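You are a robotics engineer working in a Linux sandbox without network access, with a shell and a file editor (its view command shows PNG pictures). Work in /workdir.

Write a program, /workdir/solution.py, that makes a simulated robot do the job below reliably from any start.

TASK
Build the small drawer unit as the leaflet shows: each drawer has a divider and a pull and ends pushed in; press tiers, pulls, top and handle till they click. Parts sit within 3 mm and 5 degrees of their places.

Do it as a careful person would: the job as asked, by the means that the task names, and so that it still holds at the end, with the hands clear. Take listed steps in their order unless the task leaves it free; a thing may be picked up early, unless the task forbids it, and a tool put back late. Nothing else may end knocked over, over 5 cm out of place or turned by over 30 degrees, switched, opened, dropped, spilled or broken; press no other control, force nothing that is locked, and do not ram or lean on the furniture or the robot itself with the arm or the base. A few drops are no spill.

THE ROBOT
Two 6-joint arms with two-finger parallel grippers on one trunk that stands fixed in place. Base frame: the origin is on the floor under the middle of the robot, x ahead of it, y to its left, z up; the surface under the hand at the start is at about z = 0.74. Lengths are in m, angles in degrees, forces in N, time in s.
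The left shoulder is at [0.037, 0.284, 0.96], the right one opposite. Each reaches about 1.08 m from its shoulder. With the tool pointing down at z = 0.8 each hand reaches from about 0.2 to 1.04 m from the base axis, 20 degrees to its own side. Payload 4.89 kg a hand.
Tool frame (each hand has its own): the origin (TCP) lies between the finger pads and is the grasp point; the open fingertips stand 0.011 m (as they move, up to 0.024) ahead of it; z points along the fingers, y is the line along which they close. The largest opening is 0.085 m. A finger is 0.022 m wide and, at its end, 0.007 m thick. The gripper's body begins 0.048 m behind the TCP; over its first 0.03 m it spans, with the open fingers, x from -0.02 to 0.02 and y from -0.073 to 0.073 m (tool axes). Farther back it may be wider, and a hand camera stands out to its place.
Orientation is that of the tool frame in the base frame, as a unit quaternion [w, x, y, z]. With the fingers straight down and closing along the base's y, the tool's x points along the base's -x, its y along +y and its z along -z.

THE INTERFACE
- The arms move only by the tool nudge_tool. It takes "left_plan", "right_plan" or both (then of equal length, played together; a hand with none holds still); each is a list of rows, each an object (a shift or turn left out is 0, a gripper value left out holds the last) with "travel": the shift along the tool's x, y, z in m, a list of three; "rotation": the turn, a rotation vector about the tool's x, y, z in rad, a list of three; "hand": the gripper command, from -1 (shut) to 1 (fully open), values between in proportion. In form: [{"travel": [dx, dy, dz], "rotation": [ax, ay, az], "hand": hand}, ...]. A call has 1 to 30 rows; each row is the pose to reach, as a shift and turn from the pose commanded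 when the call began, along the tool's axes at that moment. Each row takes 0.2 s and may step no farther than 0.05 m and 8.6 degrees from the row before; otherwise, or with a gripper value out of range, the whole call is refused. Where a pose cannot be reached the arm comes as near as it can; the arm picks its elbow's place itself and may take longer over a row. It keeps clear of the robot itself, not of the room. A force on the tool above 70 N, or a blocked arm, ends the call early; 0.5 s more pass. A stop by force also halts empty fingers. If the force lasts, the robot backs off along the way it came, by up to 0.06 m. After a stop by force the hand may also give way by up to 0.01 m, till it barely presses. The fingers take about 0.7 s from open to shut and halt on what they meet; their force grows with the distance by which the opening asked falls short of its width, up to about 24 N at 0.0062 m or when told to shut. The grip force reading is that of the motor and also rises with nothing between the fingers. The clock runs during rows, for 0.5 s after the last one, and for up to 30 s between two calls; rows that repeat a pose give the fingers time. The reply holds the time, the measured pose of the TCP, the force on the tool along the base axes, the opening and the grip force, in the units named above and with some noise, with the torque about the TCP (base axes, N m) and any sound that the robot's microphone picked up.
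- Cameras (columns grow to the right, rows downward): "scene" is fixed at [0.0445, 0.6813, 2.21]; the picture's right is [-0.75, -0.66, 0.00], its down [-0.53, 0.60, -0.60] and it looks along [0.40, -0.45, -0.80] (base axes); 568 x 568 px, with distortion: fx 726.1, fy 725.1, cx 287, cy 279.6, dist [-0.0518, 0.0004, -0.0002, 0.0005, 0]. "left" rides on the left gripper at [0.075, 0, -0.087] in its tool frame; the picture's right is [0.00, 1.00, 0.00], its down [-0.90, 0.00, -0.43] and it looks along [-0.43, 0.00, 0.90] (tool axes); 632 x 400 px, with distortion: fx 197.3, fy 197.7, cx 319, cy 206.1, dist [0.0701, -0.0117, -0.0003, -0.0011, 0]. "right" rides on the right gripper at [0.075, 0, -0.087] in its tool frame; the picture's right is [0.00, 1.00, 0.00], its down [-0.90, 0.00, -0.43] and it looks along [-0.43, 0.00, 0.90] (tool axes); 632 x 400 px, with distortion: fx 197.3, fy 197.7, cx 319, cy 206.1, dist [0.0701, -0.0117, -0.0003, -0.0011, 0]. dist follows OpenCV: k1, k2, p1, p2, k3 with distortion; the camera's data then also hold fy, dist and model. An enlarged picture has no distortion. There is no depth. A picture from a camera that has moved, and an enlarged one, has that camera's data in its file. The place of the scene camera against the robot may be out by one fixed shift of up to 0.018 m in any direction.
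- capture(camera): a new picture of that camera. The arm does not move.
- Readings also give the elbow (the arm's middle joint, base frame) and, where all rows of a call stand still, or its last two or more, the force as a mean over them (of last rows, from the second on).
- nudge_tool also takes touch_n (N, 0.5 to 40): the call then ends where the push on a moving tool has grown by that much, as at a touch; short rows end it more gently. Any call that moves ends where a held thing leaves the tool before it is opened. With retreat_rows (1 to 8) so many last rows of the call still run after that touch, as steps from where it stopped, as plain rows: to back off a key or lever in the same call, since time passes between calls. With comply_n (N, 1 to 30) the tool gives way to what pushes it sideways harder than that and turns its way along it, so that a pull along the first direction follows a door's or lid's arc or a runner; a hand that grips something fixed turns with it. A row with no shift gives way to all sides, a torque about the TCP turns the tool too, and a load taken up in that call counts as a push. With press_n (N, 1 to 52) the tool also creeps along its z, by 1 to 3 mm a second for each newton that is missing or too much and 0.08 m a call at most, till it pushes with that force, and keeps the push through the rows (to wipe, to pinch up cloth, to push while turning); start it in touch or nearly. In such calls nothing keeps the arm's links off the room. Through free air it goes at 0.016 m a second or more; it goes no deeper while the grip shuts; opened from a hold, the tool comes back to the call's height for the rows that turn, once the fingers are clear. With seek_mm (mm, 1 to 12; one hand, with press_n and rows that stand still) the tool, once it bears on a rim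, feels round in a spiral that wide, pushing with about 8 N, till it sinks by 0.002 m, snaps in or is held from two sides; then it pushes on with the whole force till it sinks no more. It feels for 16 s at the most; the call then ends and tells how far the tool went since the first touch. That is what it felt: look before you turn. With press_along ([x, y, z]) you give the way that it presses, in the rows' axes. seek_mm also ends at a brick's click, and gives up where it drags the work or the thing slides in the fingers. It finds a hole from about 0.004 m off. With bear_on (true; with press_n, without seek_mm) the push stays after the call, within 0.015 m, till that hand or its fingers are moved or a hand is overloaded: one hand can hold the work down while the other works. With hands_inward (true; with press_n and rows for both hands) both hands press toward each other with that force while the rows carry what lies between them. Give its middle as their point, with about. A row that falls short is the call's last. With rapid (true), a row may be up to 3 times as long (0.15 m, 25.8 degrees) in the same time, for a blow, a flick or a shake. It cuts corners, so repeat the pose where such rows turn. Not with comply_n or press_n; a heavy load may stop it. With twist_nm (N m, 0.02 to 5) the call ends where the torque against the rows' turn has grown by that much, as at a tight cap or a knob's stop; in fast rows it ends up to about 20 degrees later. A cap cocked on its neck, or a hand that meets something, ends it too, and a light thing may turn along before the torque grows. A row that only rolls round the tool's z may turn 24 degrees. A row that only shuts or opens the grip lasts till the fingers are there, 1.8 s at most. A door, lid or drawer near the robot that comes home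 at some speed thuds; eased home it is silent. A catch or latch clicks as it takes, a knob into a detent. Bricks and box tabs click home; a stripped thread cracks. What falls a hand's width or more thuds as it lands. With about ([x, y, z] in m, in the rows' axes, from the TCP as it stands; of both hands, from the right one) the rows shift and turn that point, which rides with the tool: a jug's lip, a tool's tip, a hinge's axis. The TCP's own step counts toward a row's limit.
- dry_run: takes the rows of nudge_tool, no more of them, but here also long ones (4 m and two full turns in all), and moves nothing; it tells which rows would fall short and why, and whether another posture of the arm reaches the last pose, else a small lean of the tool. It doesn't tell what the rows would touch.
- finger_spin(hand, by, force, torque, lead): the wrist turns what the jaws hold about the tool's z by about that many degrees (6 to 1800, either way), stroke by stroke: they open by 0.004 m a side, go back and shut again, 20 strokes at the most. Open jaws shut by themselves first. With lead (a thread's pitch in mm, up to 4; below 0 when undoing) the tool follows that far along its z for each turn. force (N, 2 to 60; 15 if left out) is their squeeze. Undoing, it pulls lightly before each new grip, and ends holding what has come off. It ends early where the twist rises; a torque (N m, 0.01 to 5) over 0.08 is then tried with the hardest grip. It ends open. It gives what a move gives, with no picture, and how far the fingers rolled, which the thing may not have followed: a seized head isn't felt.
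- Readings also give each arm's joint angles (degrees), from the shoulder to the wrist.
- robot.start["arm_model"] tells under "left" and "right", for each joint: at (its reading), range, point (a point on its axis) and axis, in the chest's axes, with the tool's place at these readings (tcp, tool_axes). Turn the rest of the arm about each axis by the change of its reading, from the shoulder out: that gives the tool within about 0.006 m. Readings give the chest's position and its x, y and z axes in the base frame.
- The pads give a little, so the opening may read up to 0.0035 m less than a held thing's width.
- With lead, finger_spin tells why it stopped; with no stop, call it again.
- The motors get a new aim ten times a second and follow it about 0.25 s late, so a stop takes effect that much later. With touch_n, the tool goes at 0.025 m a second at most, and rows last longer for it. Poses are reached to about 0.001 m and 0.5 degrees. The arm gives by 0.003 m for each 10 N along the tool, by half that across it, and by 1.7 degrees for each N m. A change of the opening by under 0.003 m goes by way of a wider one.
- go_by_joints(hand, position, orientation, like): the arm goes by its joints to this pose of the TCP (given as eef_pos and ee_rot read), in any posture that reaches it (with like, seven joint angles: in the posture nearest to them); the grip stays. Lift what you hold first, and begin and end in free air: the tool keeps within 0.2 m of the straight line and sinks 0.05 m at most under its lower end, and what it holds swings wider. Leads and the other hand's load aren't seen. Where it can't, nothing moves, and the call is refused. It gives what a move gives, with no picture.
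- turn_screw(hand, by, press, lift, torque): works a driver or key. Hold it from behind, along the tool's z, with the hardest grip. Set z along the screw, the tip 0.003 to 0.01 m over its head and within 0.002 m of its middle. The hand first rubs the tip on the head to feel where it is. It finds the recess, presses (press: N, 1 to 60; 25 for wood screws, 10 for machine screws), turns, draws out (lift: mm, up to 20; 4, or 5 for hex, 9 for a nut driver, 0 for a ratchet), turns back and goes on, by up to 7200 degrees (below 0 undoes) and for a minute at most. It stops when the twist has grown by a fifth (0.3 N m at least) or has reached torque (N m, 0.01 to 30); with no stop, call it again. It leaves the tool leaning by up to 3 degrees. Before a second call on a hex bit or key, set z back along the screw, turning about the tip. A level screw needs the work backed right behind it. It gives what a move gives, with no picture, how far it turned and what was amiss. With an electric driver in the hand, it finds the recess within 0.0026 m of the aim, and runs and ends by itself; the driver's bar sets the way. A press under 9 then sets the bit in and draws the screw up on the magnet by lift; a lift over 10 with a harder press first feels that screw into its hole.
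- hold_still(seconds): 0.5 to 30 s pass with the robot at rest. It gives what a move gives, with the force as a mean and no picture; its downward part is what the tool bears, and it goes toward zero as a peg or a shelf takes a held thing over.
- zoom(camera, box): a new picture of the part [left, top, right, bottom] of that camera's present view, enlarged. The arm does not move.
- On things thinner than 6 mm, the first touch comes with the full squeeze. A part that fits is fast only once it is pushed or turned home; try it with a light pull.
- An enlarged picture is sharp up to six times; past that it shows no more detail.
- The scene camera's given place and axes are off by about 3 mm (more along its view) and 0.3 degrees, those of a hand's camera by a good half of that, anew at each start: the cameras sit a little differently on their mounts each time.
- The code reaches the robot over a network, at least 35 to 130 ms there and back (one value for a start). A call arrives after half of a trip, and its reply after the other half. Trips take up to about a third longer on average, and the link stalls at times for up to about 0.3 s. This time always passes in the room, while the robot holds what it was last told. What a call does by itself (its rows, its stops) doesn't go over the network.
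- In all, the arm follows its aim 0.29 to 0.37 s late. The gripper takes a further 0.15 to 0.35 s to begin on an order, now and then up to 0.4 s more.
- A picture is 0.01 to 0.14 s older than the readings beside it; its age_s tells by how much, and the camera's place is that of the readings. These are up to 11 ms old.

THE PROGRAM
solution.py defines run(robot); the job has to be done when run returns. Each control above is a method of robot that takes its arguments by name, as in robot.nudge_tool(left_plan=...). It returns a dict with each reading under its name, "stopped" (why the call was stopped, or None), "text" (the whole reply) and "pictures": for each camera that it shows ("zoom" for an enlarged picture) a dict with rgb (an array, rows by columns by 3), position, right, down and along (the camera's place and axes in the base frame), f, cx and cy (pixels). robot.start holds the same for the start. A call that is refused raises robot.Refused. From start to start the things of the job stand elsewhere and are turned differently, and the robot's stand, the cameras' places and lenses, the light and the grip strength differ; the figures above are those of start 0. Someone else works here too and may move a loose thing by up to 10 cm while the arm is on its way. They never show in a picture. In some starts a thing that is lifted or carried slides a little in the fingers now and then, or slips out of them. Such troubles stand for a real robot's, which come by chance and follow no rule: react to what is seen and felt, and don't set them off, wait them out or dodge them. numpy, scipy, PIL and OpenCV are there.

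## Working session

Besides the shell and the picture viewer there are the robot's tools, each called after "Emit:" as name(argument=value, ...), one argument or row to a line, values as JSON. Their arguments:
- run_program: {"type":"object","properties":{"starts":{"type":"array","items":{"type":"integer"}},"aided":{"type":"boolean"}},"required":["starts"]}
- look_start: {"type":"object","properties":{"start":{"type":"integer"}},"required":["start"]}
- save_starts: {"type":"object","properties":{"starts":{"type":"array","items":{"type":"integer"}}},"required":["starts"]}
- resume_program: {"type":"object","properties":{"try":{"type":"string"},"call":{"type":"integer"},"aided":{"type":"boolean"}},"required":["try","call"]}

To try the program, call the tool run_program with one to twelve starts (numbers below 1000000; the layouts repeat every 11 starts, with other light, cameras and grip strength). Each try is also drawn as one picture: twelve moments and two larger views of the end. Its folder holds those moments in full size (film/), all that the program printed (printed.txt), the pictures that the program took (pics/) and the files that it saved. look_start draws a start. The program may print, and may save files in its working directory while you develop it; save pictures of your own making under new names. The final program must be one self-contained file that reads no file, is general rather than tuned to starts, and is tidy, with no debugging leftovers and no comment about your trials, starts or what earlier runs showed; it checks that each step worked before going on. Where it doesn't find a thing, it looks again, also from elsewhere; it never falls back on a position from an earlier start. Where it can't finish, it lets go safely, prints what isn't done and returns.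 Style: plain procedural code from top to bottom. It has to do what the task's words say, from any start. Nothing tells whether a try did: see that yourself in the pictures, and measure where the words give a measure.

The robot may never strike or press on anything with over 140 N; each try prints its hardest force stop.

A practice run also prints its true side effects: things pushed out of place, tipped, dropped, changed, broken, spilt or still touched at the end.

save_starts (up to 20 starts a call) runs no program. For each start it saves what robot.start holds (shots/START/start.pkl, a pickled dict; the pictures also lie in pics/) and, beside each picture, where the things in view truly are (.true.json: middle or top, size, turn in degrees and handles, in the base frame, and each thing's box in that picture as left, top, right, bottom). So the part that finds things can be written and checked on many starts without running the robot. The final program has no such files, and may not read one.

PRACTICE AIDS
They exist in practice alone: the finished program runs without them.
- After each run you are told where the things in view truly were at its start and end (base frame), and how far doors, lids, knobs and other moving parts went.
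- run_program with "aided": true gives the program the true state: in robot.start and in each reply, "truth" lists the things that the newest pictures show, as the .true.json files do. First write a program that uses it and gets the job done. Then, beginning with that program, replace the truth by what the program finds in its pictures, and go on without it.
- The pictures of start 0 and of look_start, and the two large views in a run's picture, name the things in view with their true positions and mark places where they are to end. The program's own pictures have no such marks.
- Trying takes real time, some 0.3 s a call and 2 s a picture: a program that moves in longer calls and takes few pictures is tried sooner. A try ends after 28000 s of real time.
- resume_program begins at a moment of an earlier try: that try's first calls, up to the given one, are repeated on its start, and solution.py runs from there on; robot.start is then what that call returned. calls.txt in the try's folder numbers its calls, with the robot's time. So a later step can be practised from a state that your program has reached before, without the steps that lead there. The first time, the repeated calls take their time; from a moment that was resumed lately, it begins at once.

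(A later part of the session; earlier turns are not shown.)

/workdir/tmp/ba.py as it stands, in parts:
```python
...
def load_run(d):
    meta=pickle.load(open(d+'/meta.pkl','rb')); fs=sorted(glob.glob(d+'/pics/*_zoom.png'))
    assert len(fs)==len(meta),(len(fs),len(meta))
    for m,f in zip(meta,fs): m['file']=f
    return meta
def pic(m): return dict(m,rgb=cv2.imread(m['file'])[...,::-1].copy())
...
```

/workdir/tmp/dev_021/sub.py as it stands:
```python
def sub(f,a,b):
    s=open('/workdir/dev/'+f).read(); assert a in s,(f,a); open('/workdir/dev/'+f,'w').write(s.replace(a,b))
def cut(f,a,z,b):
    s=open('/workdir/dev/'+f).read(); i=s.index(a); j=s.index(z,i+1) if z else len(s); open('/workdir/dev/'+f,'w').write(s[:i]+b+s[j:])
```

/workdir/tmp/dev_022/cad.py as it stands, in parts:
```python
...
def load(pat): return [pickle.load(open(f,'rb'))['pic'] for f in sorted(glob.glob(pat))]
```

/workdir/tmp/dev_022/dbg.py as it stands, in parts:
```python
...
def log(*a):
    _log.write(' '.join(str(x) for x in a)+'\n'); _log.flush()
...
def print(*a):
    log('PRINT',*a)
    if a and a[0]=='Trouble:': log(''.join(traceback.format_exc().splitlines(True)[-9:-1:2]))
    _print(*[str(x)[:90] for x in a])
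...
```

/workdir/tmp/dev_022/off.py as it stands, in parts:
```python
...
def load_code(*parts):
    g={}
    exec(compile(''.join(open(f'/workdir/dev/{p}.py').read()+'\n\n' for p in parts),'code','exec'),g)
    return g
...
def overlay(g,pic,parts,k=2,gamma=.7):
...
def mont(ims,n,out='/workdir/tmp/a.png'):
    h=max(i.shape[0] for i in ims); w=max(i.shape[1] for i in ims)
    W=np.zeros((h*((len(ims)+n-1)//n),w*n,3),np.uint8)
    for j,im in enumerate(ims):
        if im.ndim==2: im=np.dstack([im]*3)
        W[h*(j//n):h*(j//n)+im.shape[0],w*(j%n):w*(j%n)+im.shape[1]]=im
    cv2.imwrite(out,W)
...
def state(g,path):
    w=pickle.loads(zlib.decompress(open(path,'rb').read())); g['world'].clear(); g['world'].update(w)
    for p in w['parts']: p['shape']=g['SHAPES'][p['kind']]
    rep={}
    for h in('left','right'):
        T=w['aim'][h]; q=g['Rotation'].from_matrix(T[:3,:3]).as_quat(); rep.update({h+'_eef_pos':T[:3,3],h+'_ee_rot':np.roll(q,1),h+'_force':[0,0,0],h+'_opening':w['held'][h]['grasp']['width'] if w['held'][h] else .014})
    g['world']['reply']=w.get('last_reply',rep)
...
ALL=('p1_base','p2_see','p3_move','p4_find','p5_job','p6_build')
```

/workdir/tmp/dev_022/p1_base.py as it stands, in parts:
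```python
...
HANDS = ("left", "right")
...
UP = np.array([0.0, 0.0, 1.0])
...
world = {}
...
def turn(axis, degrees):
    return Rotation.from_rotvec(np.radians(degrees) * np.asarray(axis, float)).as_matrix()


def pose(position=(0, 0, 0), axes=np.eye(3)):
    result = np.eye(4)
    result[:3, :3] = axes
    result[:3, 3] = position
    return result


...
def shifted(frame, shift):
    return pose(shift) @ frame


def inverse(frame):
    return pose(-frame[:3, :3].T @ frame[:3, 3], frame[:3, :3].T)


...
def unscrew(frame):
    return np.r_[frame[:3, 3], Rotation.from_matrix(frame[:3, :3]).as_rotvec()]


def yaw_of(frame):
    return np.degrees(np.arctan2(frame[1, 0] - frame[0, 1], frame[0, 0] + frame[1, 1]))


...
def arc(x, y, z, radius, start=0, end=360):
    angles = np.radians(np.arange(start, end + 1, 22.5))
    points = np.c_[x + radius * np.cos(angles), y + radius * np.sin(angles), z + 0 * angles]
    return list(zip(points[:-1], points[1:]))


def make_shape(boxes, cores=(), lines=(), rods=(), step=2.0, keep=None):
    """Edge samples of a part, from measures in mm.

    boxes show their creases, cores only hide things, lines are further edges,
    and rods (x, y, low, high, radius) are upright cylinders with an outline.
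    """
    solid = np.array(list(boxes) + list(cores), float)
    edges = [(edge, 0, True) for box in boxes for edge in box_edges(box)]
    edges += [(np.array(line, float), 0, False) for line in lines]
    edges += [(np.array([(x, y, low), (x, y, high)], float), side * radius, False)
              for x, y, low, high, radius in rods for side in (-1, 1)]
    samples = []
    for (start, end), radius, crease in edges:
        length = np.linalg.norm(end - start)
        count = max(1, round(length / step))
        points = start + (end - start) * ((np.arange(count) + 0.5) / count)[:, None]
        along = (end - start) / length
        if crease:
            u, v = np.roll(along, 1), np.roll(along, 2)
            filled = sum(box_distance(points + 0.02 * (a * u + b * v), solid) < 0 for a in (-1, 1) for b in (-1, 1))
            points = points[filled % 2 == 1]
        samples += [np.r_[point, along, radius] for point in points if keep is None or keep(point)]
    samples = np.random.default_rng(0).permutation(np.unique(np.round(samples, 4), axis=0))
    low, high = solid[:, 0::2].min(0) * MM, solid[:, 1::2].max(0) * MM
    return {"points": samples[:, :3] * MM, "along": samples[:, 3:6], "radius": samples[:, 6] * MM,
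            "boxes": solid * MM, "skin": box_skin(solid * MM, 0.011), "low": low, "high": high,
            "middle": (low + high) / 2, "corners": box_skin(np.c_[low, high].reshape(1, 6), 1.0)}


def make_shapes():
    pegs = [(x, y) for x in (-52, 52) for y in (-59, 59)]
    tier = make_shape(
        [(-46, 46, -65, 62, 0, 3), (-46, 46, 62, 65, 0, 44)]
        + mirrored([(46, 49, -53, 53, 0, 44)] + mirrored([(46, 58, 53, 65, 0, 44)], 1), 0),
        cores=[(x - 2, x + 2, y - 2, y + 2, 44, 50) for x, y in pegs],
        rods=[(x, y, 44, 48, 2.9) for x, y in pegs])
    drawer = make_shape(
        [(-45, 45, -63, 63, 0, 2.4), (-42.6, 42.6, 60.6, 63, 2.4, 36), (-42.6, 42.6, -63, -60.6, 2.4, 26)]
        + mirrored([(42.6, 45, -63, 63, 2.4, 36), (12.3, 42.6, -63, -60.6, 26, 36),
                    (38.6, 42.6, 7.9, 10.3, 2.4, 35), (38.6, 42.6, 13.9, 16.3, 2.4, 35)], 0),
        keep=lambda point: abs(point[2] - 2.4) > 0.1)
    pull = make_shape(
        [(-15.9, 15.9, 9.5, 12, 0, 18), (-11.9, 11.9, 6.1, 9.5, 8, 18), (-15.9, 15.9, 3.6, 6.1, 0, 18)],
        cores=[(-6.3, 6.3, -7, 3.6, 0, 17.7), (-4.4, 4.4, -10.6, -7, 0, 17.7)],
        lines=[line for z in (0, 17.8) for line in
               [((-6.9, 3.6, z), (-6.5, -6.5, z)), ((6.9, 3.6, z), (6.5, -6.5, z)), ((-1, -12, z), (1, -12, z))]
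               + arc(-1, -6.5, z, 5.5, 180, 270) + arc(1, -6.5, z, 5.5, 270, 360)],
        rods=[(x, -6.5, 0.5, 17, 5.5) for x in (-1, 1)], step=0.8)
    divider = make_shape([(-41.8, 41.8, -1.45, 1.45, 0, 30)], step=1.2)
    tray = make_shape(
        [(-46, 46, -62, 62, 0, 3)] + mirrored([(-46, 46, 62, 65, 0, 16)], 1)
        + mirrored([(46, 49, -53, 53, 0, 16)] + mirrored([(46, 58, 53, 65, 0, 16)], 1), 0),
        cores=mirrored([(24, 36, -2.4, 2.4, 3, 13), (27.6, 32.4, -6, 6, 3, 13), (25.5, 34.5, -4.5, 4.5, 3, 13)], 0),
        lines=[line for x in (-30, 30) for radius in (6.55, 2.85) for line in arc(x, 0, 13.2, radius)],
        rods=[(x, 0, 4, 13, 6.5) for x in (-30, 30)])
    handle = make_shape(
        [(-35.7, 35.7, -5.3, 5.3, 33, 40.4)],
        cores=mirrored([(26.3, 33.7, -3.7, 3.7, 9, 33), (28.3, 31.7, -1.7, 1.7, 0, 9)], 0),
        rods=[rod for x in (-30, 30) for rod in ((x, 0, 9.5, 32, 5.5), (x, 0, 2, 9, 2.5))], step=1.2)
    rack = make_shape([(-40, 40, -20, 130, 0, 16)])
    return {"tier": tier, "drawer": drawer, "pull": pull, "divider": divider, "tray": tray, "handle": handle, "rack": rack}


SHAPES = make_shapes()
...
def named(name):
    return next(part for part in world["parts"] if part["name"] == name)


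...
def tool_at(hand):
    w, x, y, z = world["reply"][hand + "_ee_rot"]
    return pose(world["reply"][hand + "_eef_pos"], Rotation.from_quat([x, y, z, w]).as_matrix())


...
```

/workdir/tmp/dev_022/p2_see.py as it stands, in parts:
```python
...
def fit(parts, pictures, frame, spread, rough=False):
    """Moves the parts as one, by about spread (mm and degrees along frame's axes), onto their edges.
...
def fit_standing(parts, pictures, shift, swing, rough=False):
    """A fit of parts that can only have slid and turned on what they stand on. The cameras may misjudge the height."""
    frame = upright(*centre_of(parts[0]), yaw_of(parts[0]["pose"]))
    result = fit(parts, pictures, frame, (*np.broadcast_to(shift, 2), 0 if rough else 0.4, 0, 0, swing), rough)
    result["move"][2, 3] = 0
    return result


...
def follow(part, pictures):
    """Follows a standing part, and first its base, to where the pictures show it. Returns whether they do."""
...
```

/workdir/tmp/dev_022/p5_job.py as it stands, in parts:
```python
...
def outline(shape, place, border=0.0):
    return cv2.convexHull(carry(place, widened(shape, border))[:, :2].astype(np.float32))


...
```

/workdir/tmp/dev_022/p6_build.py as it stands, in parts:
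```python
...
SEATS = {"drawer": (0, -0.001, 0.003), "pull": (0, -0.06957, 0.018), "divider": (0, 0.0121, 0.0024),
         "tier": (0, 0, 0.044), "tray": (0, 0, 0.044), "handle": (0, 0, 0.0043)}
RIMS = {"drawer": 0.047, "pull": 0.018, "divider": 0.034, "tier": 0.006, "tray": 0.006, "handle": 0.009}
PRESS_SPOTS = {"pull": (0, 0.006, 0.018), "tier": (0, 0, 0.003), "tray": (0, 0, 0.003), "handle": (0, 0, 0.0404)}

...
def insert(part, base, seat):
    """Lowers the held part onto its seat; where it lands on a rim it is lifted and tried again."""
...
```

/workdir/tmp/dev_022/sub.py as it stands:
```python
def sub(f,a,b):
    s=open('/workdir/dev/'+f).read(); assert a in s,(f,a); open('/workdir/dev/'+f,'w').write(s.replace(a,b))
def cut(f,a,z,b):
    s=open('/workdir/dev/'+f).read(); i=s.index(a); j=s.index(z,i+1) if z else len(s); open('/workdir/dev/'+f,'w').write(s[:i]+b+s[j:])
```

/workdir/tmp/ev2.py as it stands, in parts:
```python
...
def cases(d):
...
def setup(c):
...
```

View /workdir/runs/022_start15/film.png

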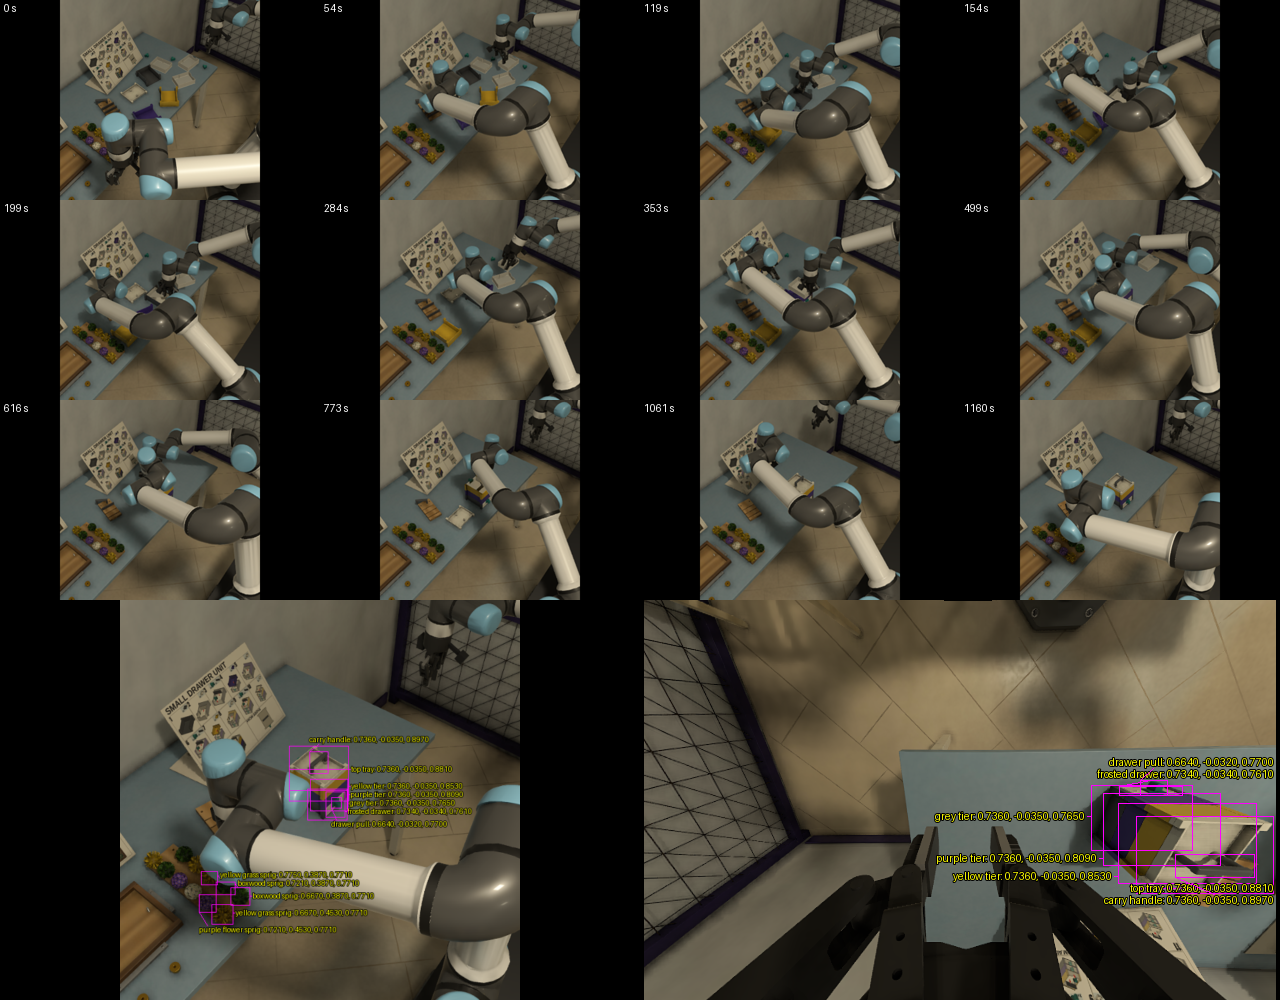

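```bash
cd /workdir && grep -n "fit.* handle\|fit.* top tray\|guide" runs/022_start15/log.txt | sed -n '/handle/,$p' | head -24 | cut -c1-160; grep "fit.* handle" runs/022_start26/log.txt | cut -c1-140
```

```text
608:  fit122 handle ['l'] e0.59 c0.77 [198] [0.4, -0.1, -0.9, 0.0, 0.0, 0.49]
614:  fit123 handle ['l', 'r'] e0.56 c0.94 [200, 145] [0.9, -0.2, 1.0, 0.27, -2.1, 0.23]
618:<< guide [-0.1, -0.2, 0.1, -0.16, -0.06, -0.14]
620:<< guide [-0.2, -0.4, 11.6, -0.29, 0.03, -0.27]
622:<< guide [-1.0, -0.8, 0.2, 0.0, -0.1, 0.13]
624:<< guide [-0.2, -0.5, 0.0, -0.29, -0.06, -0.14]
626:<< guide [0.6, 0.0, 11.8, -0.29, 0.03, -0.27]
628:<< guide [-0.1, 0.2, -0.5, 0.0, -0.1, 0.13]
629:  fit125 handle ['l', 'r'] e0.58 c1.00 [203, 144] [-0.3, -0.2, 0.4, 0.19, 0.13, 0.31]
633:<< guide [0.0, 0.6, -0.1, 0.19, 0.3, -0.1]
635:<< guide [0.0, 0.8, 11.3, 0.2, 0.19, -0.08]
637:<< guide [-0.6, 0.5, 0.2, -0.0, 0.11, -0.02]
639:<< guide [0.3, 0.5, 0.2, 0.19, 0.3, -0.1]
641:<< guide [0.6, 0.3, 11.5, -0.16, 0.03, 0.41]
643:<< guide [0.1, -0.0, -0.9, 0.13, -0.11, 0.02]
644:  fit127 handle ['l', 'r'] e0.59 c1.00 [208, 148] [-0.0, -0.3, -0.0, 0.16, 0.07, 0.3]
648:<< guide [0.4, 0.1, 0.0, 0.04, -0.11, 0.45]
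650:<< guide [0.5, 0.1, 11.2, 0.04, 0.0, 0.44]
652:<< guide [0.1, -0.1, 0.4, 0.0, -0.11, 0.02]
654:<< guide [-0.3, 0.4, 0.4, 0.04, -0.07, -0.02]
656:<< guide [-0.3, -0.1, 10.2, -0.09, -0.09, -0.13]
658:<< guide [0.1, 0.1, 0.0, 0.13, 0.02, 0.11]
659:  fit129 handle ['l', 'r'] e0.60 c1.00 [213, 146] [0.0, -0.2, -0.1, 0.16, -0.07, 0.29]
663:<< guide [-0.4, -0.1, -0.1, -0.03, -0.07, 0.0]
  fit86 handle ['l'] e0.61 c0.82 [202] [-1.3, 3.3, -0.4, 0.0, 0.0, 0.41]
  fit87 handle ['l', 'r'] e0.57 c0.94 [167, 167] [0.6, -0.1, 0.6, 0.42, 0.38, 0.36]
  fit89 handle ['l', 'r'] e0.57 c1.00 [181, 158] [0.1, -0.2, -0.0, 0.4, -0.63, 0.19]
  fit91 handle ['l', 'r'] e0.57 c1.00 [172, 155] [0.1, -0.1, -0.1, 0.58, -0.21, 0.28]
  fit94 handle ['l', 'r'] e0.59 c0.97 [216, 190] [0.4, -0.6, 0.1, -0.05, -0.69, -0.01]
  fit95 handle ['l', 'r'] e0.36 c0.95 [179, 69] [0.5, -0.7, 0.5, 0.24, 0.19, 0.42]
```

```bash
cd /workdir && python - <<'EOF'
import cv2,numpy as np
ims=[cv2.imread(f) for f in ('runs/022_start15/fit123.jpg','runs/022_start26/fit087.jpg','runs/022_start15/fit124.jpg')]
cv2.imwrite('tmp/a.png',np.vstack(ims))
EOF
```

```text
(no output)
```

View /workdir/tmp/a.png

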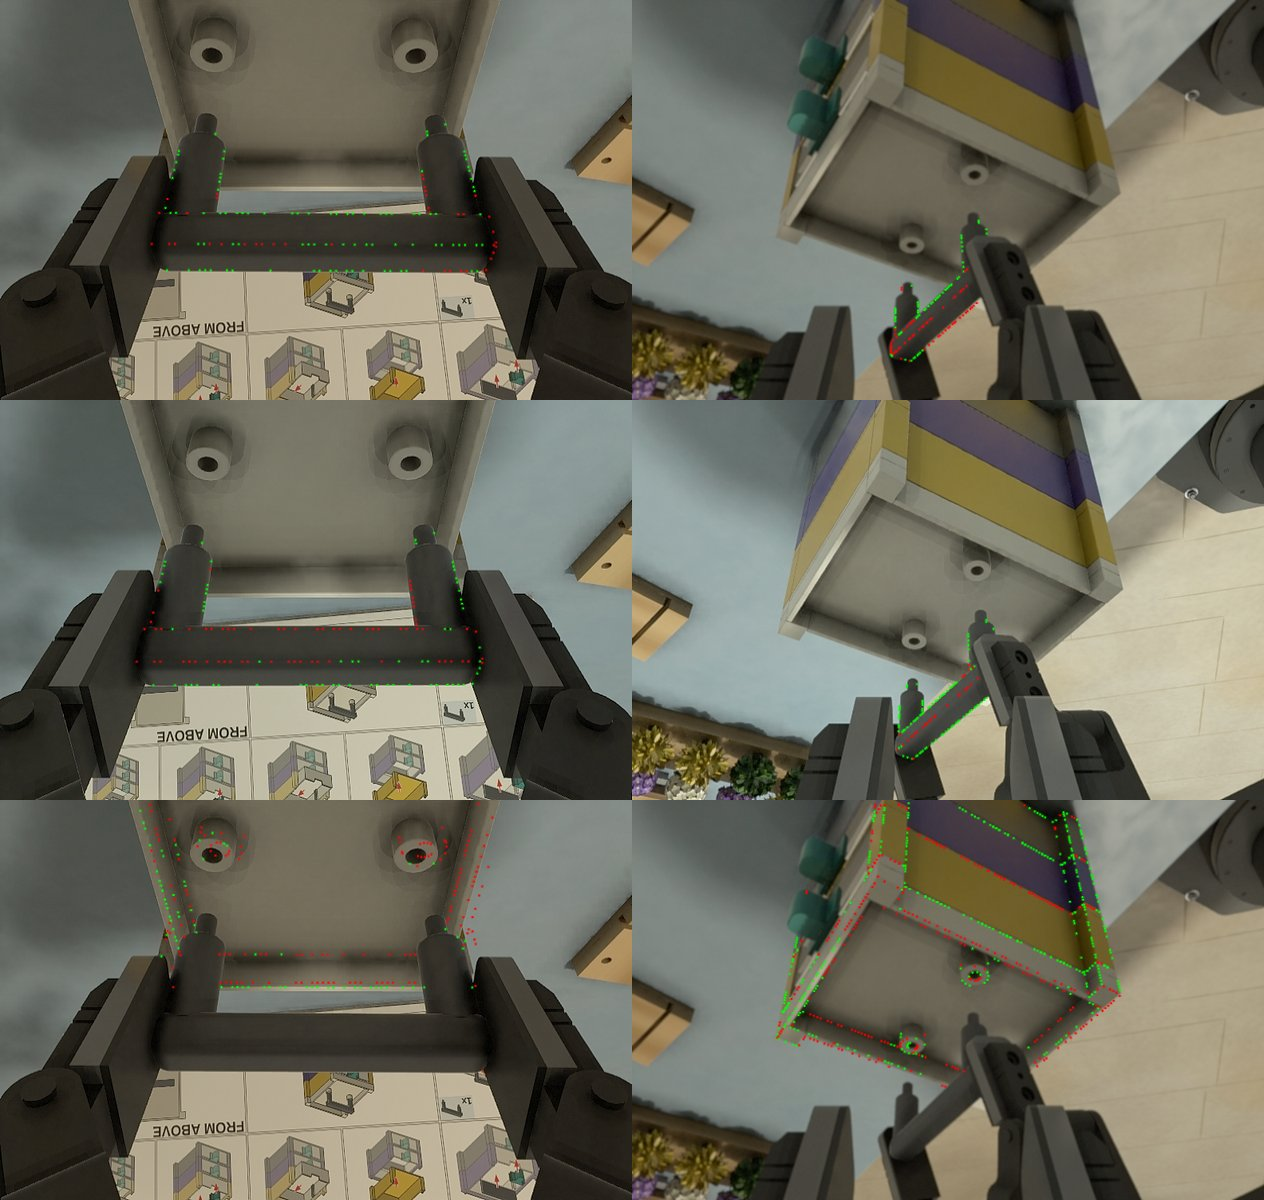

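```bash
cd /workdir && cat tmp/ba.py | head -30; python - <<'EOF'
import sys; sys.path.insert(0,'dev')
from off import *
g=load_code(*ALL)
for d in sorted(glob.glob('runs/02[12]*')):
    state(g,d+'/state_021.pkl'); w=g['world']
    print(d[5:],'table %.1f'%(w['table']*1000),*[np.r_[w['mount'][h][:3]*1000,np.degrees(w['mount'][h][3:])].round(2).tolist() for h in('left','right')])
EOF
ls runs/022_start26/pics | tail -22 | tr '\n' ' '; grep -n "fit87\|fit94" -B3 runs/022_start26/log.txt | cut -c1-120
```

```text
import sys; sys.path.insert(0,'dev')
from off import *
g=load_code(*ALL); globals().update(g)
def load_run(d):
    meta=pickle.load(open(d+'/meta.pkl','rb')); fs=sorted(glob.glob(d+'/pics/*_zoom.png'))
    assert len(fs)==len(meta),(len(fs),len(meta))
    for m,f in zip(meta,fs): m['file']=f
    return meta
def pic(m): return dict(m,rgb=cv2.imread(m['file'])[...,::-1].copy())
if __name__=='__main__':
  d=sys.argv[1]; meta=load_run(d); states=sorted(glob.glob(d+'/state_*.pkl')); calls=[int(s[-7:-4]) for s in states]
  groups=[]
  for i in range(14,len(meta)-1):
    a,b=meta[i],meta[i+1]
    if b['call']==a['call']+1 and a['hand']!=b['hand']:
        k=max(j for j,c in enumerate(calls) if c<=a['call']); state(g,states[k])
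        for p,(n,T) in zip(world['parts'],a['parts']): p['pose']=T
        grey=named('grey tier'); G=with_riders(grey,grey['pose'],True); P=[]
        for m in(a,b):
            r=fit_standing(G,[pic(m)],1.2,.6)
            if r['edges']>.5 and len(r['pairs'][0][1])>150: q,pts,sp,ac=r['pairs'][0]; P.append((m,pts[::3],sp[::3],ac[::3]))
        if len(P)==2: groups.append((centre_of(grey),P))
  print(len(groups),'pairs; table',world['table']); m0={h:world['mount'][h].copy() for h in HANDS}; U=np.r_[[MM]*3,[np.radians(.1)]*3]
  print('mount',[np.round(m0[h]/U,1).tolist() for h in HANDS])
  def res(v,free):
    world['mount']={h:m0[h]+free*U*v[6*k:6*k+6] for k,h in enumerate(HANDS)}; out=[v[:13]*.3]
    for (c,P),(x,y,w) in zip(groups,v[13:].reshape(-1,3)):
        M=pose(c+MM*np.r_[x,y,free*v[12]],turn(UP,w))@pose(-c)
        out+=[((pixels(m,carry(M,pts))-sp)*ac).sum(1) for m,pts,sp,ac in P]
    return np.concatenate(out)
021_start14 table 739.4 [-3.35, 0.16, -0.09, -0.16, 0.15, 0.06] [-0.66, -2.07, 0.34, -0.13, 0.06, 0.12]
021_start15 table 740.0 [-0.75, 0.31, -4.51, -0.16, -0.23, -0.17] [-1.37, -0.59, -1.42, 0.02, 0.09, 0.01]
021_start17 table 740.6 [1.02, 0.73, -2.0, 0.1, 0.14, -0.17] [0.7, 1.57, -0.43, -0.05, 0.02, -0.1]
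021_start18 table 738.8 [0.22, 0.38, -1.6, 0.12, -0.1, -0.14] [-0.99, -1.34, 0.7, 0.03, -0.01, 0.05]
021_start19 table 738.5 [1.2, -2.91, 0.42, -0.01, -0.05, -0.04] [0.91, 1.08, -2.61, -0.07, 0.08, -0.1]
021_start20 table 740.0 [0.77, -1.11, -0.03, -0.14, -0.04, 0.11] [0.8, -0.08, -1.12, -0.01, -0.08, 0.06]
022_start15 table 738.5 [-1.35, -0.02, -3.25, -0.1, -0.16, -0.16] [-0.79, -1.15, -0.09, 0.04, -0.03, -0.01]
022_start19 table 738.5 [1.3, -2.73, 0.42, 0.03, -0.08, -0.04] [0.99, 1.06, -2.71, -0.07, 0.07, -0.12]
022_start21 table 738.0 [0.67, 0.55, -0.05, 0.21, -0.12, 0.03] [-1.31, -0.38, 3.12, 0.02, 0.0, -0.14]
022_start23 table 739.9 [1.19, 1.03, 0.96, -0.07, 0.02, 0.15] [1.34, 1.02, 4.94, 0.12, -0.04, -0.21]
022_start24 table 739.3 [-0.7, 0.58, -0.0, 0.15, 0.02, -0.3] [1.06, -0.09, 1.44, -0.01, 0.23, 0.04]
022_start25 table 739.1 [-0.14, -0.79, 2.59, 0.01, -0.04, -0.09] [-0.31, 0.17, -5.21, 0.04, 0.02, 0.1]
022_start26 table 739.4 [1.08, -1.92, -2.8, 0.1, 0.14, -0.02] [-2.53, 0.21, 3.19, -0.27, 0.0, 0.11]
022_start27 table 739.3 [0.1, -0.59, -0.42, -0.2, -0.12, 0.07] [-0.47, 0.16, -3.26, -0.21, 0.1, 0.0]
298_zoom.json 298_zoom.png 306_zoom.json 306_zoom.png 307_zoom.json 307_zoom.png 314_zoom.json 314_zoom.png 315_zoom.json 315_zoom.png 323_zoom.json 323_zoom.png 324_zoom.json 324_zoom.png 330_zoom.json 330_zoom.png 331_zoom.json 331_zoom.png 345_zoom.json 345_zoom.png 346_zoom.json 346_zoom.png 382-#259 t576.2 l[7] [976.2, 222.9, 842.4] F[-0.8, 0.1, 0.1] o72.8   
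383-#260 t579.9 l[14] [730.5, -36.0, 948.0] F[-0.3, -0.6, 0.4] o72.8   
384-#261 t584.6 r[19] [802.5, -153.1, 1054.5] F[-0.8, -0.4, 0.3] o24.1   
385:  fit87 handle ['l', 'r'] e0.57 c0.94 [167, 167] [0.6, -0.1, 0.6, 0.42, 0.38, 0.36]
--
428-#285 t615.1 l[1] [731.2, -36.5, 915.0] F[-0.2, 0.3, -1.2] o82.3   
429-#286 t617.0 l[6] [730.8, -36.1, 955.2] F[0.6, -0.9, 0.1] o82.3   
430-  fit93 grey tier+purple tier+yellow tier+top tray ['l', 'r'] e0.76 c0.59 [360, 1478] [0.4, -0.3, 0.2, 0.0, 0.0, 0.1
431:  fit94 handle ['l', 'r'] e0.59 c0.97 [216, 190] [0.4, -0.6, 0.1, -0.05, -0.69, -0.01]
```

```bash
cd /workdir && python - <<'EOF'
import cv2,numpy as np,glob
fs=sorted(glob.glob('runs/022_start26/pics/*_zoom.png')); n=[int(f.split('/')[-1][:3]) for f in fs]; print(n[-16:])
import pickle
meta=pickle.load(open('runs/022_start26/meta.pkl','rb'))
sel=[f for f,m in zip(fs,meta) if m['call'] in(256,257,255,262,263,287,288)]; print(sel,[ (m['call'],m['hand'],round(m['f'])) for m in meta[-14:]])
ims=[(255*(cv2.imread(f)/255.)**.55).astype(np.uint8) for f in sel[:4]]
cv2.imwrite('tmp/a.png',np.vstack([np.hstack(ims[:2]),np.hstack(ims[2:4])]))
EOF
```

```text
[281, 288, 289, 291, 297, 298, 306, 307, 314, 315, 323, 324, 330, 331, 345, 346]
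['runs/022_start26/pics/291_zoom.png', 'runs/022_start26/pics/297_zoom.png', 'runs/022_start26/pics/298_zoom.png', 'runs/022_start26/pics/323_zoom.png', 'runs/022_start26/pics/324_zoom.png'] [(254, 'right', 752), (256, 'left', 621), (262, 'left', 545), (263, 'right', 641), (270, 'left', 548), (271, 'right', 704), (278, 'left', 548), (279, 'right', 704), (287, 'left', 729), (288, 'right', 758), (293, 'left', 631), (294, 'right', 604), (307, 'left', 564), (308, 'right', 699)]
```

View /workdir/tmp/a.png

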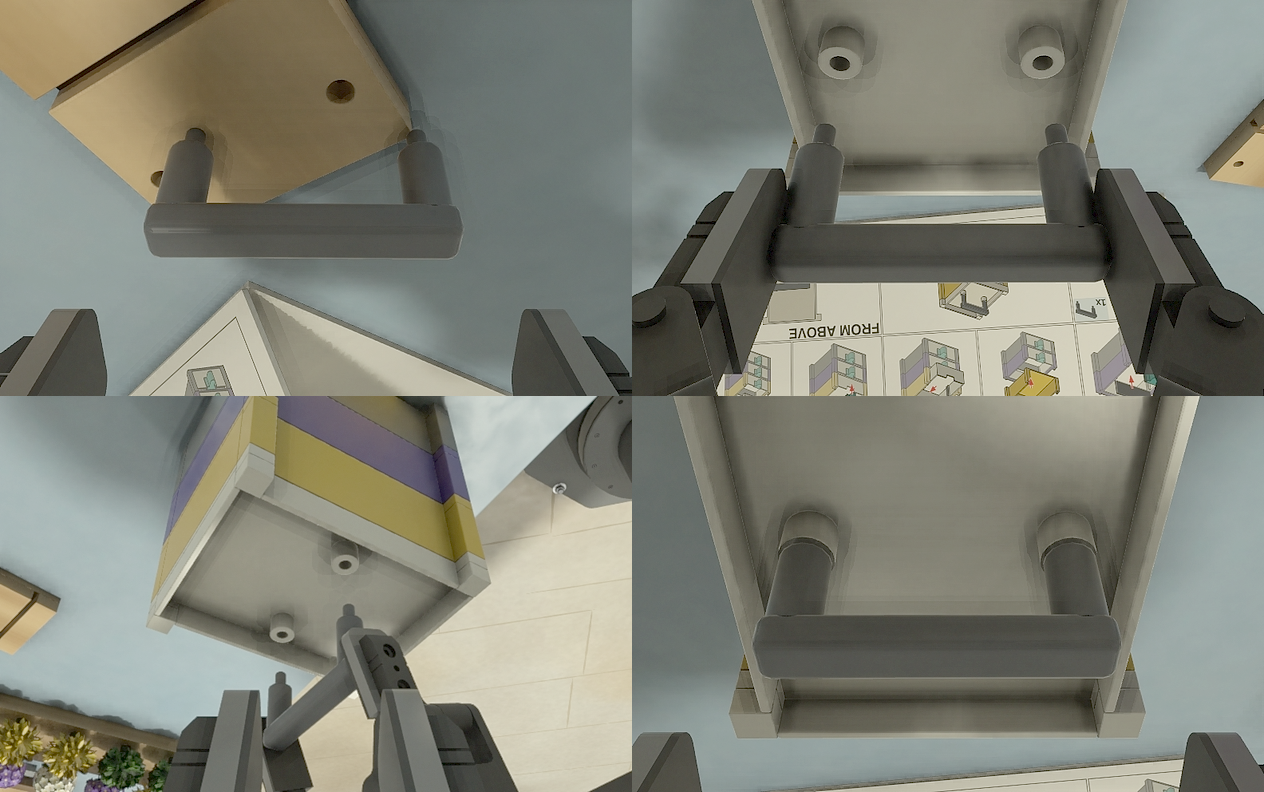

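```bash
cd /workdir && cat > tmp/ed.py <<'EOF'
import sys; sys.path.insert(0,'dev')
from sub import *
sub('p1_base.py','''    and rods (x, y, low, high, radius) are upright cylinders with an outline.''','''    and rods (start, end, radius) are cylinders with an outline.''')
sub('p1_base.py','''    edges += [(np.array([(x, y, low), (x, y, high)], float), side * radius, False)
              for x, y, low, high, radius in rods for side in (-1, 1)]''','''    edges += [(np.array([start, end], float), side * radius, False) for start, end, radius in rods for side in (-1, 1)]''')
sub('p1_base.py','rods=[(x, y, 44, 48, 2.9) for x, y in pegs]','rods=[((x, y, 44), (x, y, 48), 2.9) for x, y in pegs]')
sub('p1_base.py','rods=[(x, -6.5, 0.5, 17, 5.5) for x in (-1, 1)]','rods=[((x, -6.5, 0.5), (x, -6.5, 17), 5.5) for x in (-1, 1)]')
sub('p1_base.py','rods=[(x, 0, 4, 13, 6.5) for x in (-30, 30)]','rods=[((x, 0, 4), (x, 0, 13), 6.5) for x in (-30, 30)]')
sub('p1_base.py','rods=[rod for x in (-30, 30) for rod in ((x, 0, 9.5, 32, 5.5), (x, 0, 2, 9, 2.5))]','rods=[((x, 0, low), (x, 0, high), radius) for x in (-30, 30) for low, high, radius in ((9.5, 32, 5.5), (2, 9, 2.5))]')
EOF
python tmp/ed.py && cat > tmp/hd.py <<'EOF'
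import sys; sys.argv=['x']; sys.path.insert(0,'tmp')
from ev2 import *
def shape(L,W,top,bot,r,leg,sh,pin,tip):
    c=.3*r
    cores=[(-L+c,L-c,-W+c,W-c,bot+c,top-c)]
    rods=[((-L+r,y,z),(L-r,y,z),r) for y in(-W+r,W-r) for z in(bot+r,top-r)]
    rods+=[((x,-W+r,z),(x,W-r,z),r) for x in(-L+r,L-r) for z in(bot+r,top-r)]
    rods+=[((x,y,bot+r),(x,y,top-r),r) for x in(-L+r,L-r) for y in(-W+r,W-r)]
    lines=[]
    for x in(-30,30):
        for lo,hi,R in((sh,bot,leg),(tip,sh,pin)):
            rods.append(((x,0,lo),(x,0,hi),R)); lines+=arc(x,0,lo,R)
            cores+=[(x-a*R,x+a*R,-b*R,b*R,lo+.1,hi+1) for a,b in((.88,.42),(.42,.88))]
    return make_shape([],cores,lines,rods,step=1.2)
C=[c for c in sum((cases(d) for d in sorted(glob.glob('runs/021*')+glob.glob('runs/022*'))),[]) if c['name']=='handle']
D=[]
for c in C:
    part,base,h,pics=setup(c); D.append((c,pics))
def score(sh,show=False):
    E=[];ims=[];G=[]
    for c,pics in D:
        part,base,h,_=setup(c); part['shape']=sh; world['rng']=np.random.default_rng(1); g0=part['grip']
        r=fit([part],pics,tool_at(h)@pose(.014*UP),(1.2,.3,1.2,1,2.5,.7)); E.append(r['edges']); part['pose']=r['move']@part['pose']
        if show:
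            follow(base,pics); ims+=[overlay(g,p,[part],1) for p in pics]
            for call,p,gd in c['touch']:
                rel=inverse(base['pose']@pose(SEATS['handle']))@shifted(part['pose'],p-tool_at(h)[:3,3]); print(c['d'][5:],'ok' if gd[2]<5.5 else '--',(rel[:3,3]*1000).round(1),np.degrees(unscrew(inverse(tool_at(h))@r['move']@tool_at(h))[3:]).round(1))
    if show: mont(ims[:8],2)
    return np.mean(E)
if __name__=='__main__':
    v=np.array([36,5.5,40.5,32.5,2,5.5,9,2.5,0.]); best=score(shape(*v)); print(len(D),'old',score(SHAPES['handle']),'new',best,flush=True)
    for step in(.6,.3,.3):
        for i in range(9):
            for s in(-1,1):
                u=v.copy(); u[i]+=s*step; e=score(shape(*u))
                if e>best+.001: v,best=u,e; break
        print(v.round(2),best,flush=True)
    score(shape(*v),True)
EOF
time python tmp/hd.py
```

```text
11 old 0.6994566646269849 new 0.6288425774238152
[36.   5.5 41.1 31.9  2.   5.5  9.6  2.5  0.6] 0.6865802114881302
[35.7  5.2 41.4 31.9  2.   5.5  9.6  2.5  0.6] 0.694354970044952
[36.   5.2 41.4 31.9  2.   5.5  9.6  2.5  0.6] 0.6965021904571015
021_start14 -- [-0.8 -1.6  7.7] [ 0.1 -1.4  0.2]
021_start14 ok [ 0.2 -1.5  1. ] [ 0.1 -1.4  0.2]
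021_start17 ok [-0.3 -1.1  1.2] [-0.1 -2.5  0.1]
021_start18 -- [-0.4 -1.5  8.3] [ 0.2 -2.1  0.2]
021_start18 -- [-0.6 -1.4  8.3] [ 0.2 -2.1  0.2]
021_start20 -- [ 0.3 -0.4  7.6] [-0.4 -0.9 -0. ]
021_start20 ok [-0.1 -0.2  0.9] [-0.4 -0.9 -0. ]
022_start15 -- [ 0.  -1.5  9.6] [-0.  -1.9  0.1]
022_start15 -- [ 0.8 -1.1  9.8] [-0.  -1.9  0.1]
022_start19 -- [ 0.1 -1.7  8.2] [-0.4 -2.1 -0.1]
022_start19 -- [ 1.2 -1.4  9.3] [-0.4 -2.1 -0.1]
022_start21 -- [-0.2 -1.3  7.9] [ 0.1 -1.6  0.3]
022_start21 ok [-0.1 -1.2  1.1] [ 0.1 -1.6  0.3]
022_start23 -- [-0.3 -1.9  8.1] [ 0.2 -3.3 -0.1]
022_start23 ok [-0.1 -1.7  1.8] [ 0.2 -3.3 -0.1]
022_start24 -- [ 0.4 -1.   7.8] [ 0.4 -2.   0.2]
022_start24 ok [ 0.5 -1.   1. ] [ 0.4 -2.   0.2]
022_start26 -- [-0.  -0.5  8.2] [ 0.2 -1.5  0.1]
022_start26 -- [0.7 0.4 7.1] [ 0.2 -1.5  0.1]
022_start27 -- [ 0.3 -0.7  8.4] [ 0.3 -1.6  0.1]
022_start27 ok [-0.4 -0.9  1.2] [ 0.3 -1.6  0.1]
real	1m38.367s
user	1m45.931s
sys	0m1.094s
```

```bash
cd /workdir && cat > tmp/hd2.py <<'EOF'
import sys; sys.path.insert(0,'tmp')
from hd import *
for c,pics in D:
    part,base,h,_=setup(c); L=open(c['d']+'/log.txt').read().split('\n'); out=[]
    for call,p,gd in c['touch']:
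        l=next(l for l in L if l.startswith('#%d '%call)); F=np.array(ast.literal_eval(re.search(r'F(\[.*?\])',l)[1])); out.append((F@base['pose'][:3,:3]).round(1).tolist())
    print(c['d'][5:],h,'tray',round(yaw_of(base['pose'])),'tool x in tray',(tool_at(h)[:3,0]@base['pose'][:3,:3]).round(1),out)
score(shape(36,5.2,41.4,31.9,2,5.5,9.6,2.5,.6),True)
EOF
python tmp/hd2.py | head -11
```

```text
021_start14 left tray 90 tool x in tray [-0.   1.  -0.1] [[0.1, -0.2, -0.1], [-0.9, -0.3, -1.8]]
021_start17 left tray 90 tool x in tray [ 0.   1.  -0.2] [[-0.5, 0.7, -0.6]]
021_start18 left tray 91 tool x in tray [-0.   1.  -0.3] [[0.1, 0.2, -0.5], [-0.2, -0.3, -0.4]]
021_start20 left tray 90 tool x in tray [0. 1. 0.] [[-0.1, 0.6, 0.0], [0.2, 1.0, -0.4]]
022_start15 left tray 89 tool x in tray [-0.   0.9 -0.3] [[-0.3, -0.9, 2.2], [-0.6, -0.6, 0.1]]
022_start19 left tray 90 tool x in tray [ 0.   0.9 -0.3] [[0.3, 0.1, -0.3], [-1.7, 0.1, 0.5]]
022_start21 left tray 89 tool x in tray [ 0.   1.  -0.1] [[-0.4, 0.5, -0.9], [0.1, 0.2, 0.0]]
022_start23 left tray 89 tool x in tray [-0.   1.  -0.2] [[0.7, -0.4, -0.3], [0.9, 0.2, -1.0]]
022_start24 left tray 89 tool x in tray [ 0.   1.  -0.3] [[0.3, 0.1, -0.5], [1.4, 0.6, -0.5]]
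022_start26 left tray -91 tool x in tray [-0.  -0.9 -0.3] [[0.6, 1.3, 0.6], [0.5, 0.4, -0.8]]
022_start27 left tray 90 tool x in tray [ 0.   1.  -0.1] [[-1.4, 0.3, 0.8], [-0.4, 0.9, -0.6]]
```

View /workdir/tmp/a.png

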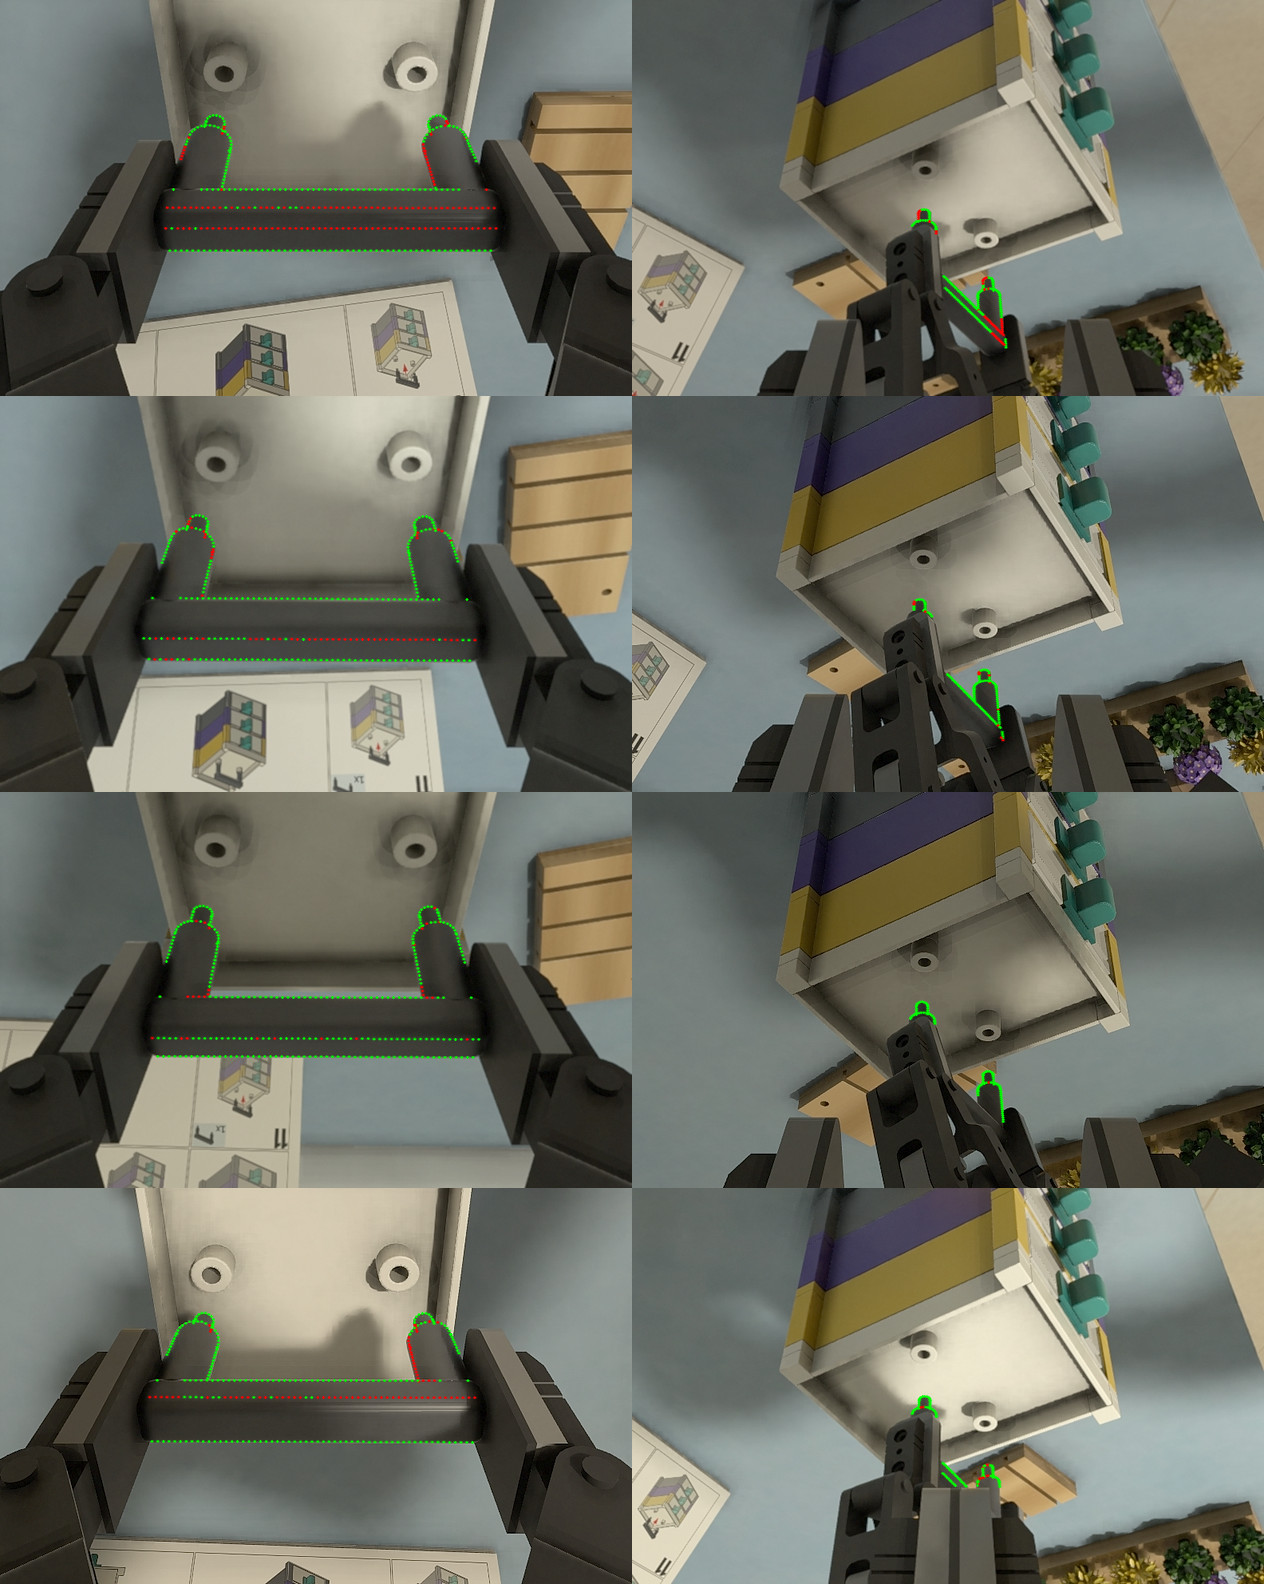

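```bash
cd /workdir && cat > tmp/ed.py <<'EOF'
import sys; sys.path.insert(0,'dev')
from sub import *
cut('p1_base.py','    handle = make_shape(','    rack = ','''    posts = [(x, low, high, radius) for x in (-30, 30) for low, high, radius in ((9, 31.4, 5.5), (0, 9, 2.5))]
    bar = [np.array(corner) for corner in itertools.product((-34, 34), (-3.3, 3.3), (33.4, 38.7))]
    handle = make_shape(
        [], cores=[(-36, 36, -3.3, 3.3, 33.4, 38.7), (-34, 34, -5.3, 5.3, 33.4, 38.7), (-34, 34, -3.3, 3.3, 31.4, 40.7)]
        + [(x - a * radius, x + a * radius, -b * radius, b * radius, low, high + 2)
           for x, low, high, radius in posts for a, b in ((0.88, 0.42), (0.42, 0.88))],
        lines=[line for x, low, _, radius in posts for line in arc(x, 0, low, radius)],
        rods=[((x, 0, low), (x, 0, high), radius) for x, low, high, radius in posts]
        + [(a, b, 2) for a, b in itertools.combinations(bar, 2) if (a != b).sum() == 1], step=1.2)
''')
sub('p6_build.py','"handle": (0, 0, 0.0404)','"handle": (0, 0, 0.0407)')
EOF
python tmp/ed.py && cat > tmp/fl.py <<'EOF'
import sys; sys.argv=['x']; sys.path.insert(0,'tmp')
from ev2 import *
def flipq(part,pics,each=False):
    out=[]
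    for T in(part['pose'],part['pose']@pose(axes=turn(UP,180))):
        rs=[fit_standing([dict(part,pose=T)],p,2,2) for p in([[q] for q in pics] if each else [pics])]
        n=np.array([sum(len(p[1]) for p in r['pairs'])/max(r['edges'],.01) for r in rs]); out.append(np.average([r['quality'] for r in rs],weights=n+1e-9))
    return round(out[1]/out[0],2)
for d in sorted(glob.glob('runs/022*')):
    meta=load_run(d); state(g,d+'/state_021.pkl'); P=[pic(m) for m in meta[:14]]
    big=[p for p in world['parts'] if p['kind'] in('tier','drawer')]
    print(d[5:],'all14',[flipq(p,P) for p in big],end=' ')
    world['mount']={h:np.zeros(6) for h in HANDS}; world['table']=.74
    print('raw8',[flipq(p,P[:8]) for p in big],end=' ')
    out=[]
    for c in cases(d):
        if not re.search('tier|drawer',c['name']): continue
        part,base,h,pics=setup(c); q=[]
        for T in(part['pose'],part['pose']@pose(axes=turn(UP,180))):
            q.append(fit([dict(part,pose=T)],pics,tool_at(h)@pose(.014*UP),(1.2,.3,1.2,1,2.5,.7))['quality'])
        m=[m for m in meta if m['call']>c['state']][0]; state(g,c['d']+'/state_%03d.pkl'%c['state']); world['reply'][h+'_opening']=.014
        out.append((flipq(named(c['name']),[pic(m)]),round(q[1]/q[0],2)))
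    print('pick,held',out,flush=True)
EOF
time python tmp/fl.py | sed 's/np.float64//g'
```

```text
022_start15 all14 [(0.89), (0.79), (1.4), (0.8), (0.84), (0.83)] raw8 [(0.8), (0.77), (1.19), (0.84), (0.85), (0.82)] pick,held [((0.79), 0.81), ((0.78), 1.13), ((0.79), 0.89), ((0.88), 0.8), ((0.81), 0.89)]
022_start19 all14 [(0.89), (0.68), (0.71), (0.87), (0.88), (0.82)] raw8 [(0.89), (0.62), (0.69), (0.9), (0.87), (0.87)] pick,held [((0.85), 0.84), ((0.87), 0.91), ((0.79), 0.92), ((0.55), 0.71), ((0.8), 0.87)]
022_start21 all14 [(0.84), (0.71), (0.77), (0.8), (0.81), (0.82)] raw8 [(0.84), (0.83), (0.78), (0.8), (0.68), (0.82)] pick,held [((0.77), 0.8), ((0.61), 0.67), ((0.79), 0.89), ((0.62), 0.75), ((0.78), 0.87)]
022_start23 all14 [(0.89), (0.75), (0.71), (0.84), (0.86), (0.79)] raw8 [(0.94), (0.74), (0.78), (0.82), (0.89), (0.79)] pick,held [((0.75), 0.8), ((0.79), 0.91), ((0.76), 0.9), ((0.84), 0.78), ((0.86), 0.9)]
022_start24 all14 [(0.78), (0.79), (0.74), (0.91), (0.8), (0.85)] raw8 [(0.69), (0.88), (0.79), (0.93), (0.79), (0.85)] pick,held [((0.82), 0.81), ((0.73), 0.85), ((0.75), 0.92), ((0.88), 0.92), ((0.76), 0.88)]
022_start25 all14 [(0.85), (0.8), (0.75), (0.84), (0.83), (0.82)] raw8 [(0.87), (0.73), (0.81), (0.78), (0.85), (0.82)] pick,held [((0.77), 0.8), ((0.88), 0.89), ((0.79), 0.88), ((0.62), 0.78), ((0.78), 0.88)]
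022_start26 all14 [(0.88), (0.74), (0.74), (0.83), (0.8), (0.8)] raw8 [(0.89), (0.66), (0.86), (0.9), (0.81), (0.74)] pick,held [((0.76), 0.8), ((0.64), 0.88), ((0.79), 0.8), ((0.6), 0.79), ((0.79), 0.89)]
022_start27 all14 [(0.72), (0.74), (0.75), (0.82), (0.82), (0.87)] raw8 [(0.69), (0.75), (0.75), (0.8), (0.83), (0.91)] pick,held [((0.77), 0.81), ((0.84), 0.94), ((0.79), 0.88), ((0.91), 0.92), ((0.77), 0.89)]
real	2m3.986s
user	3m21.920s
sys	0m1.294s
```

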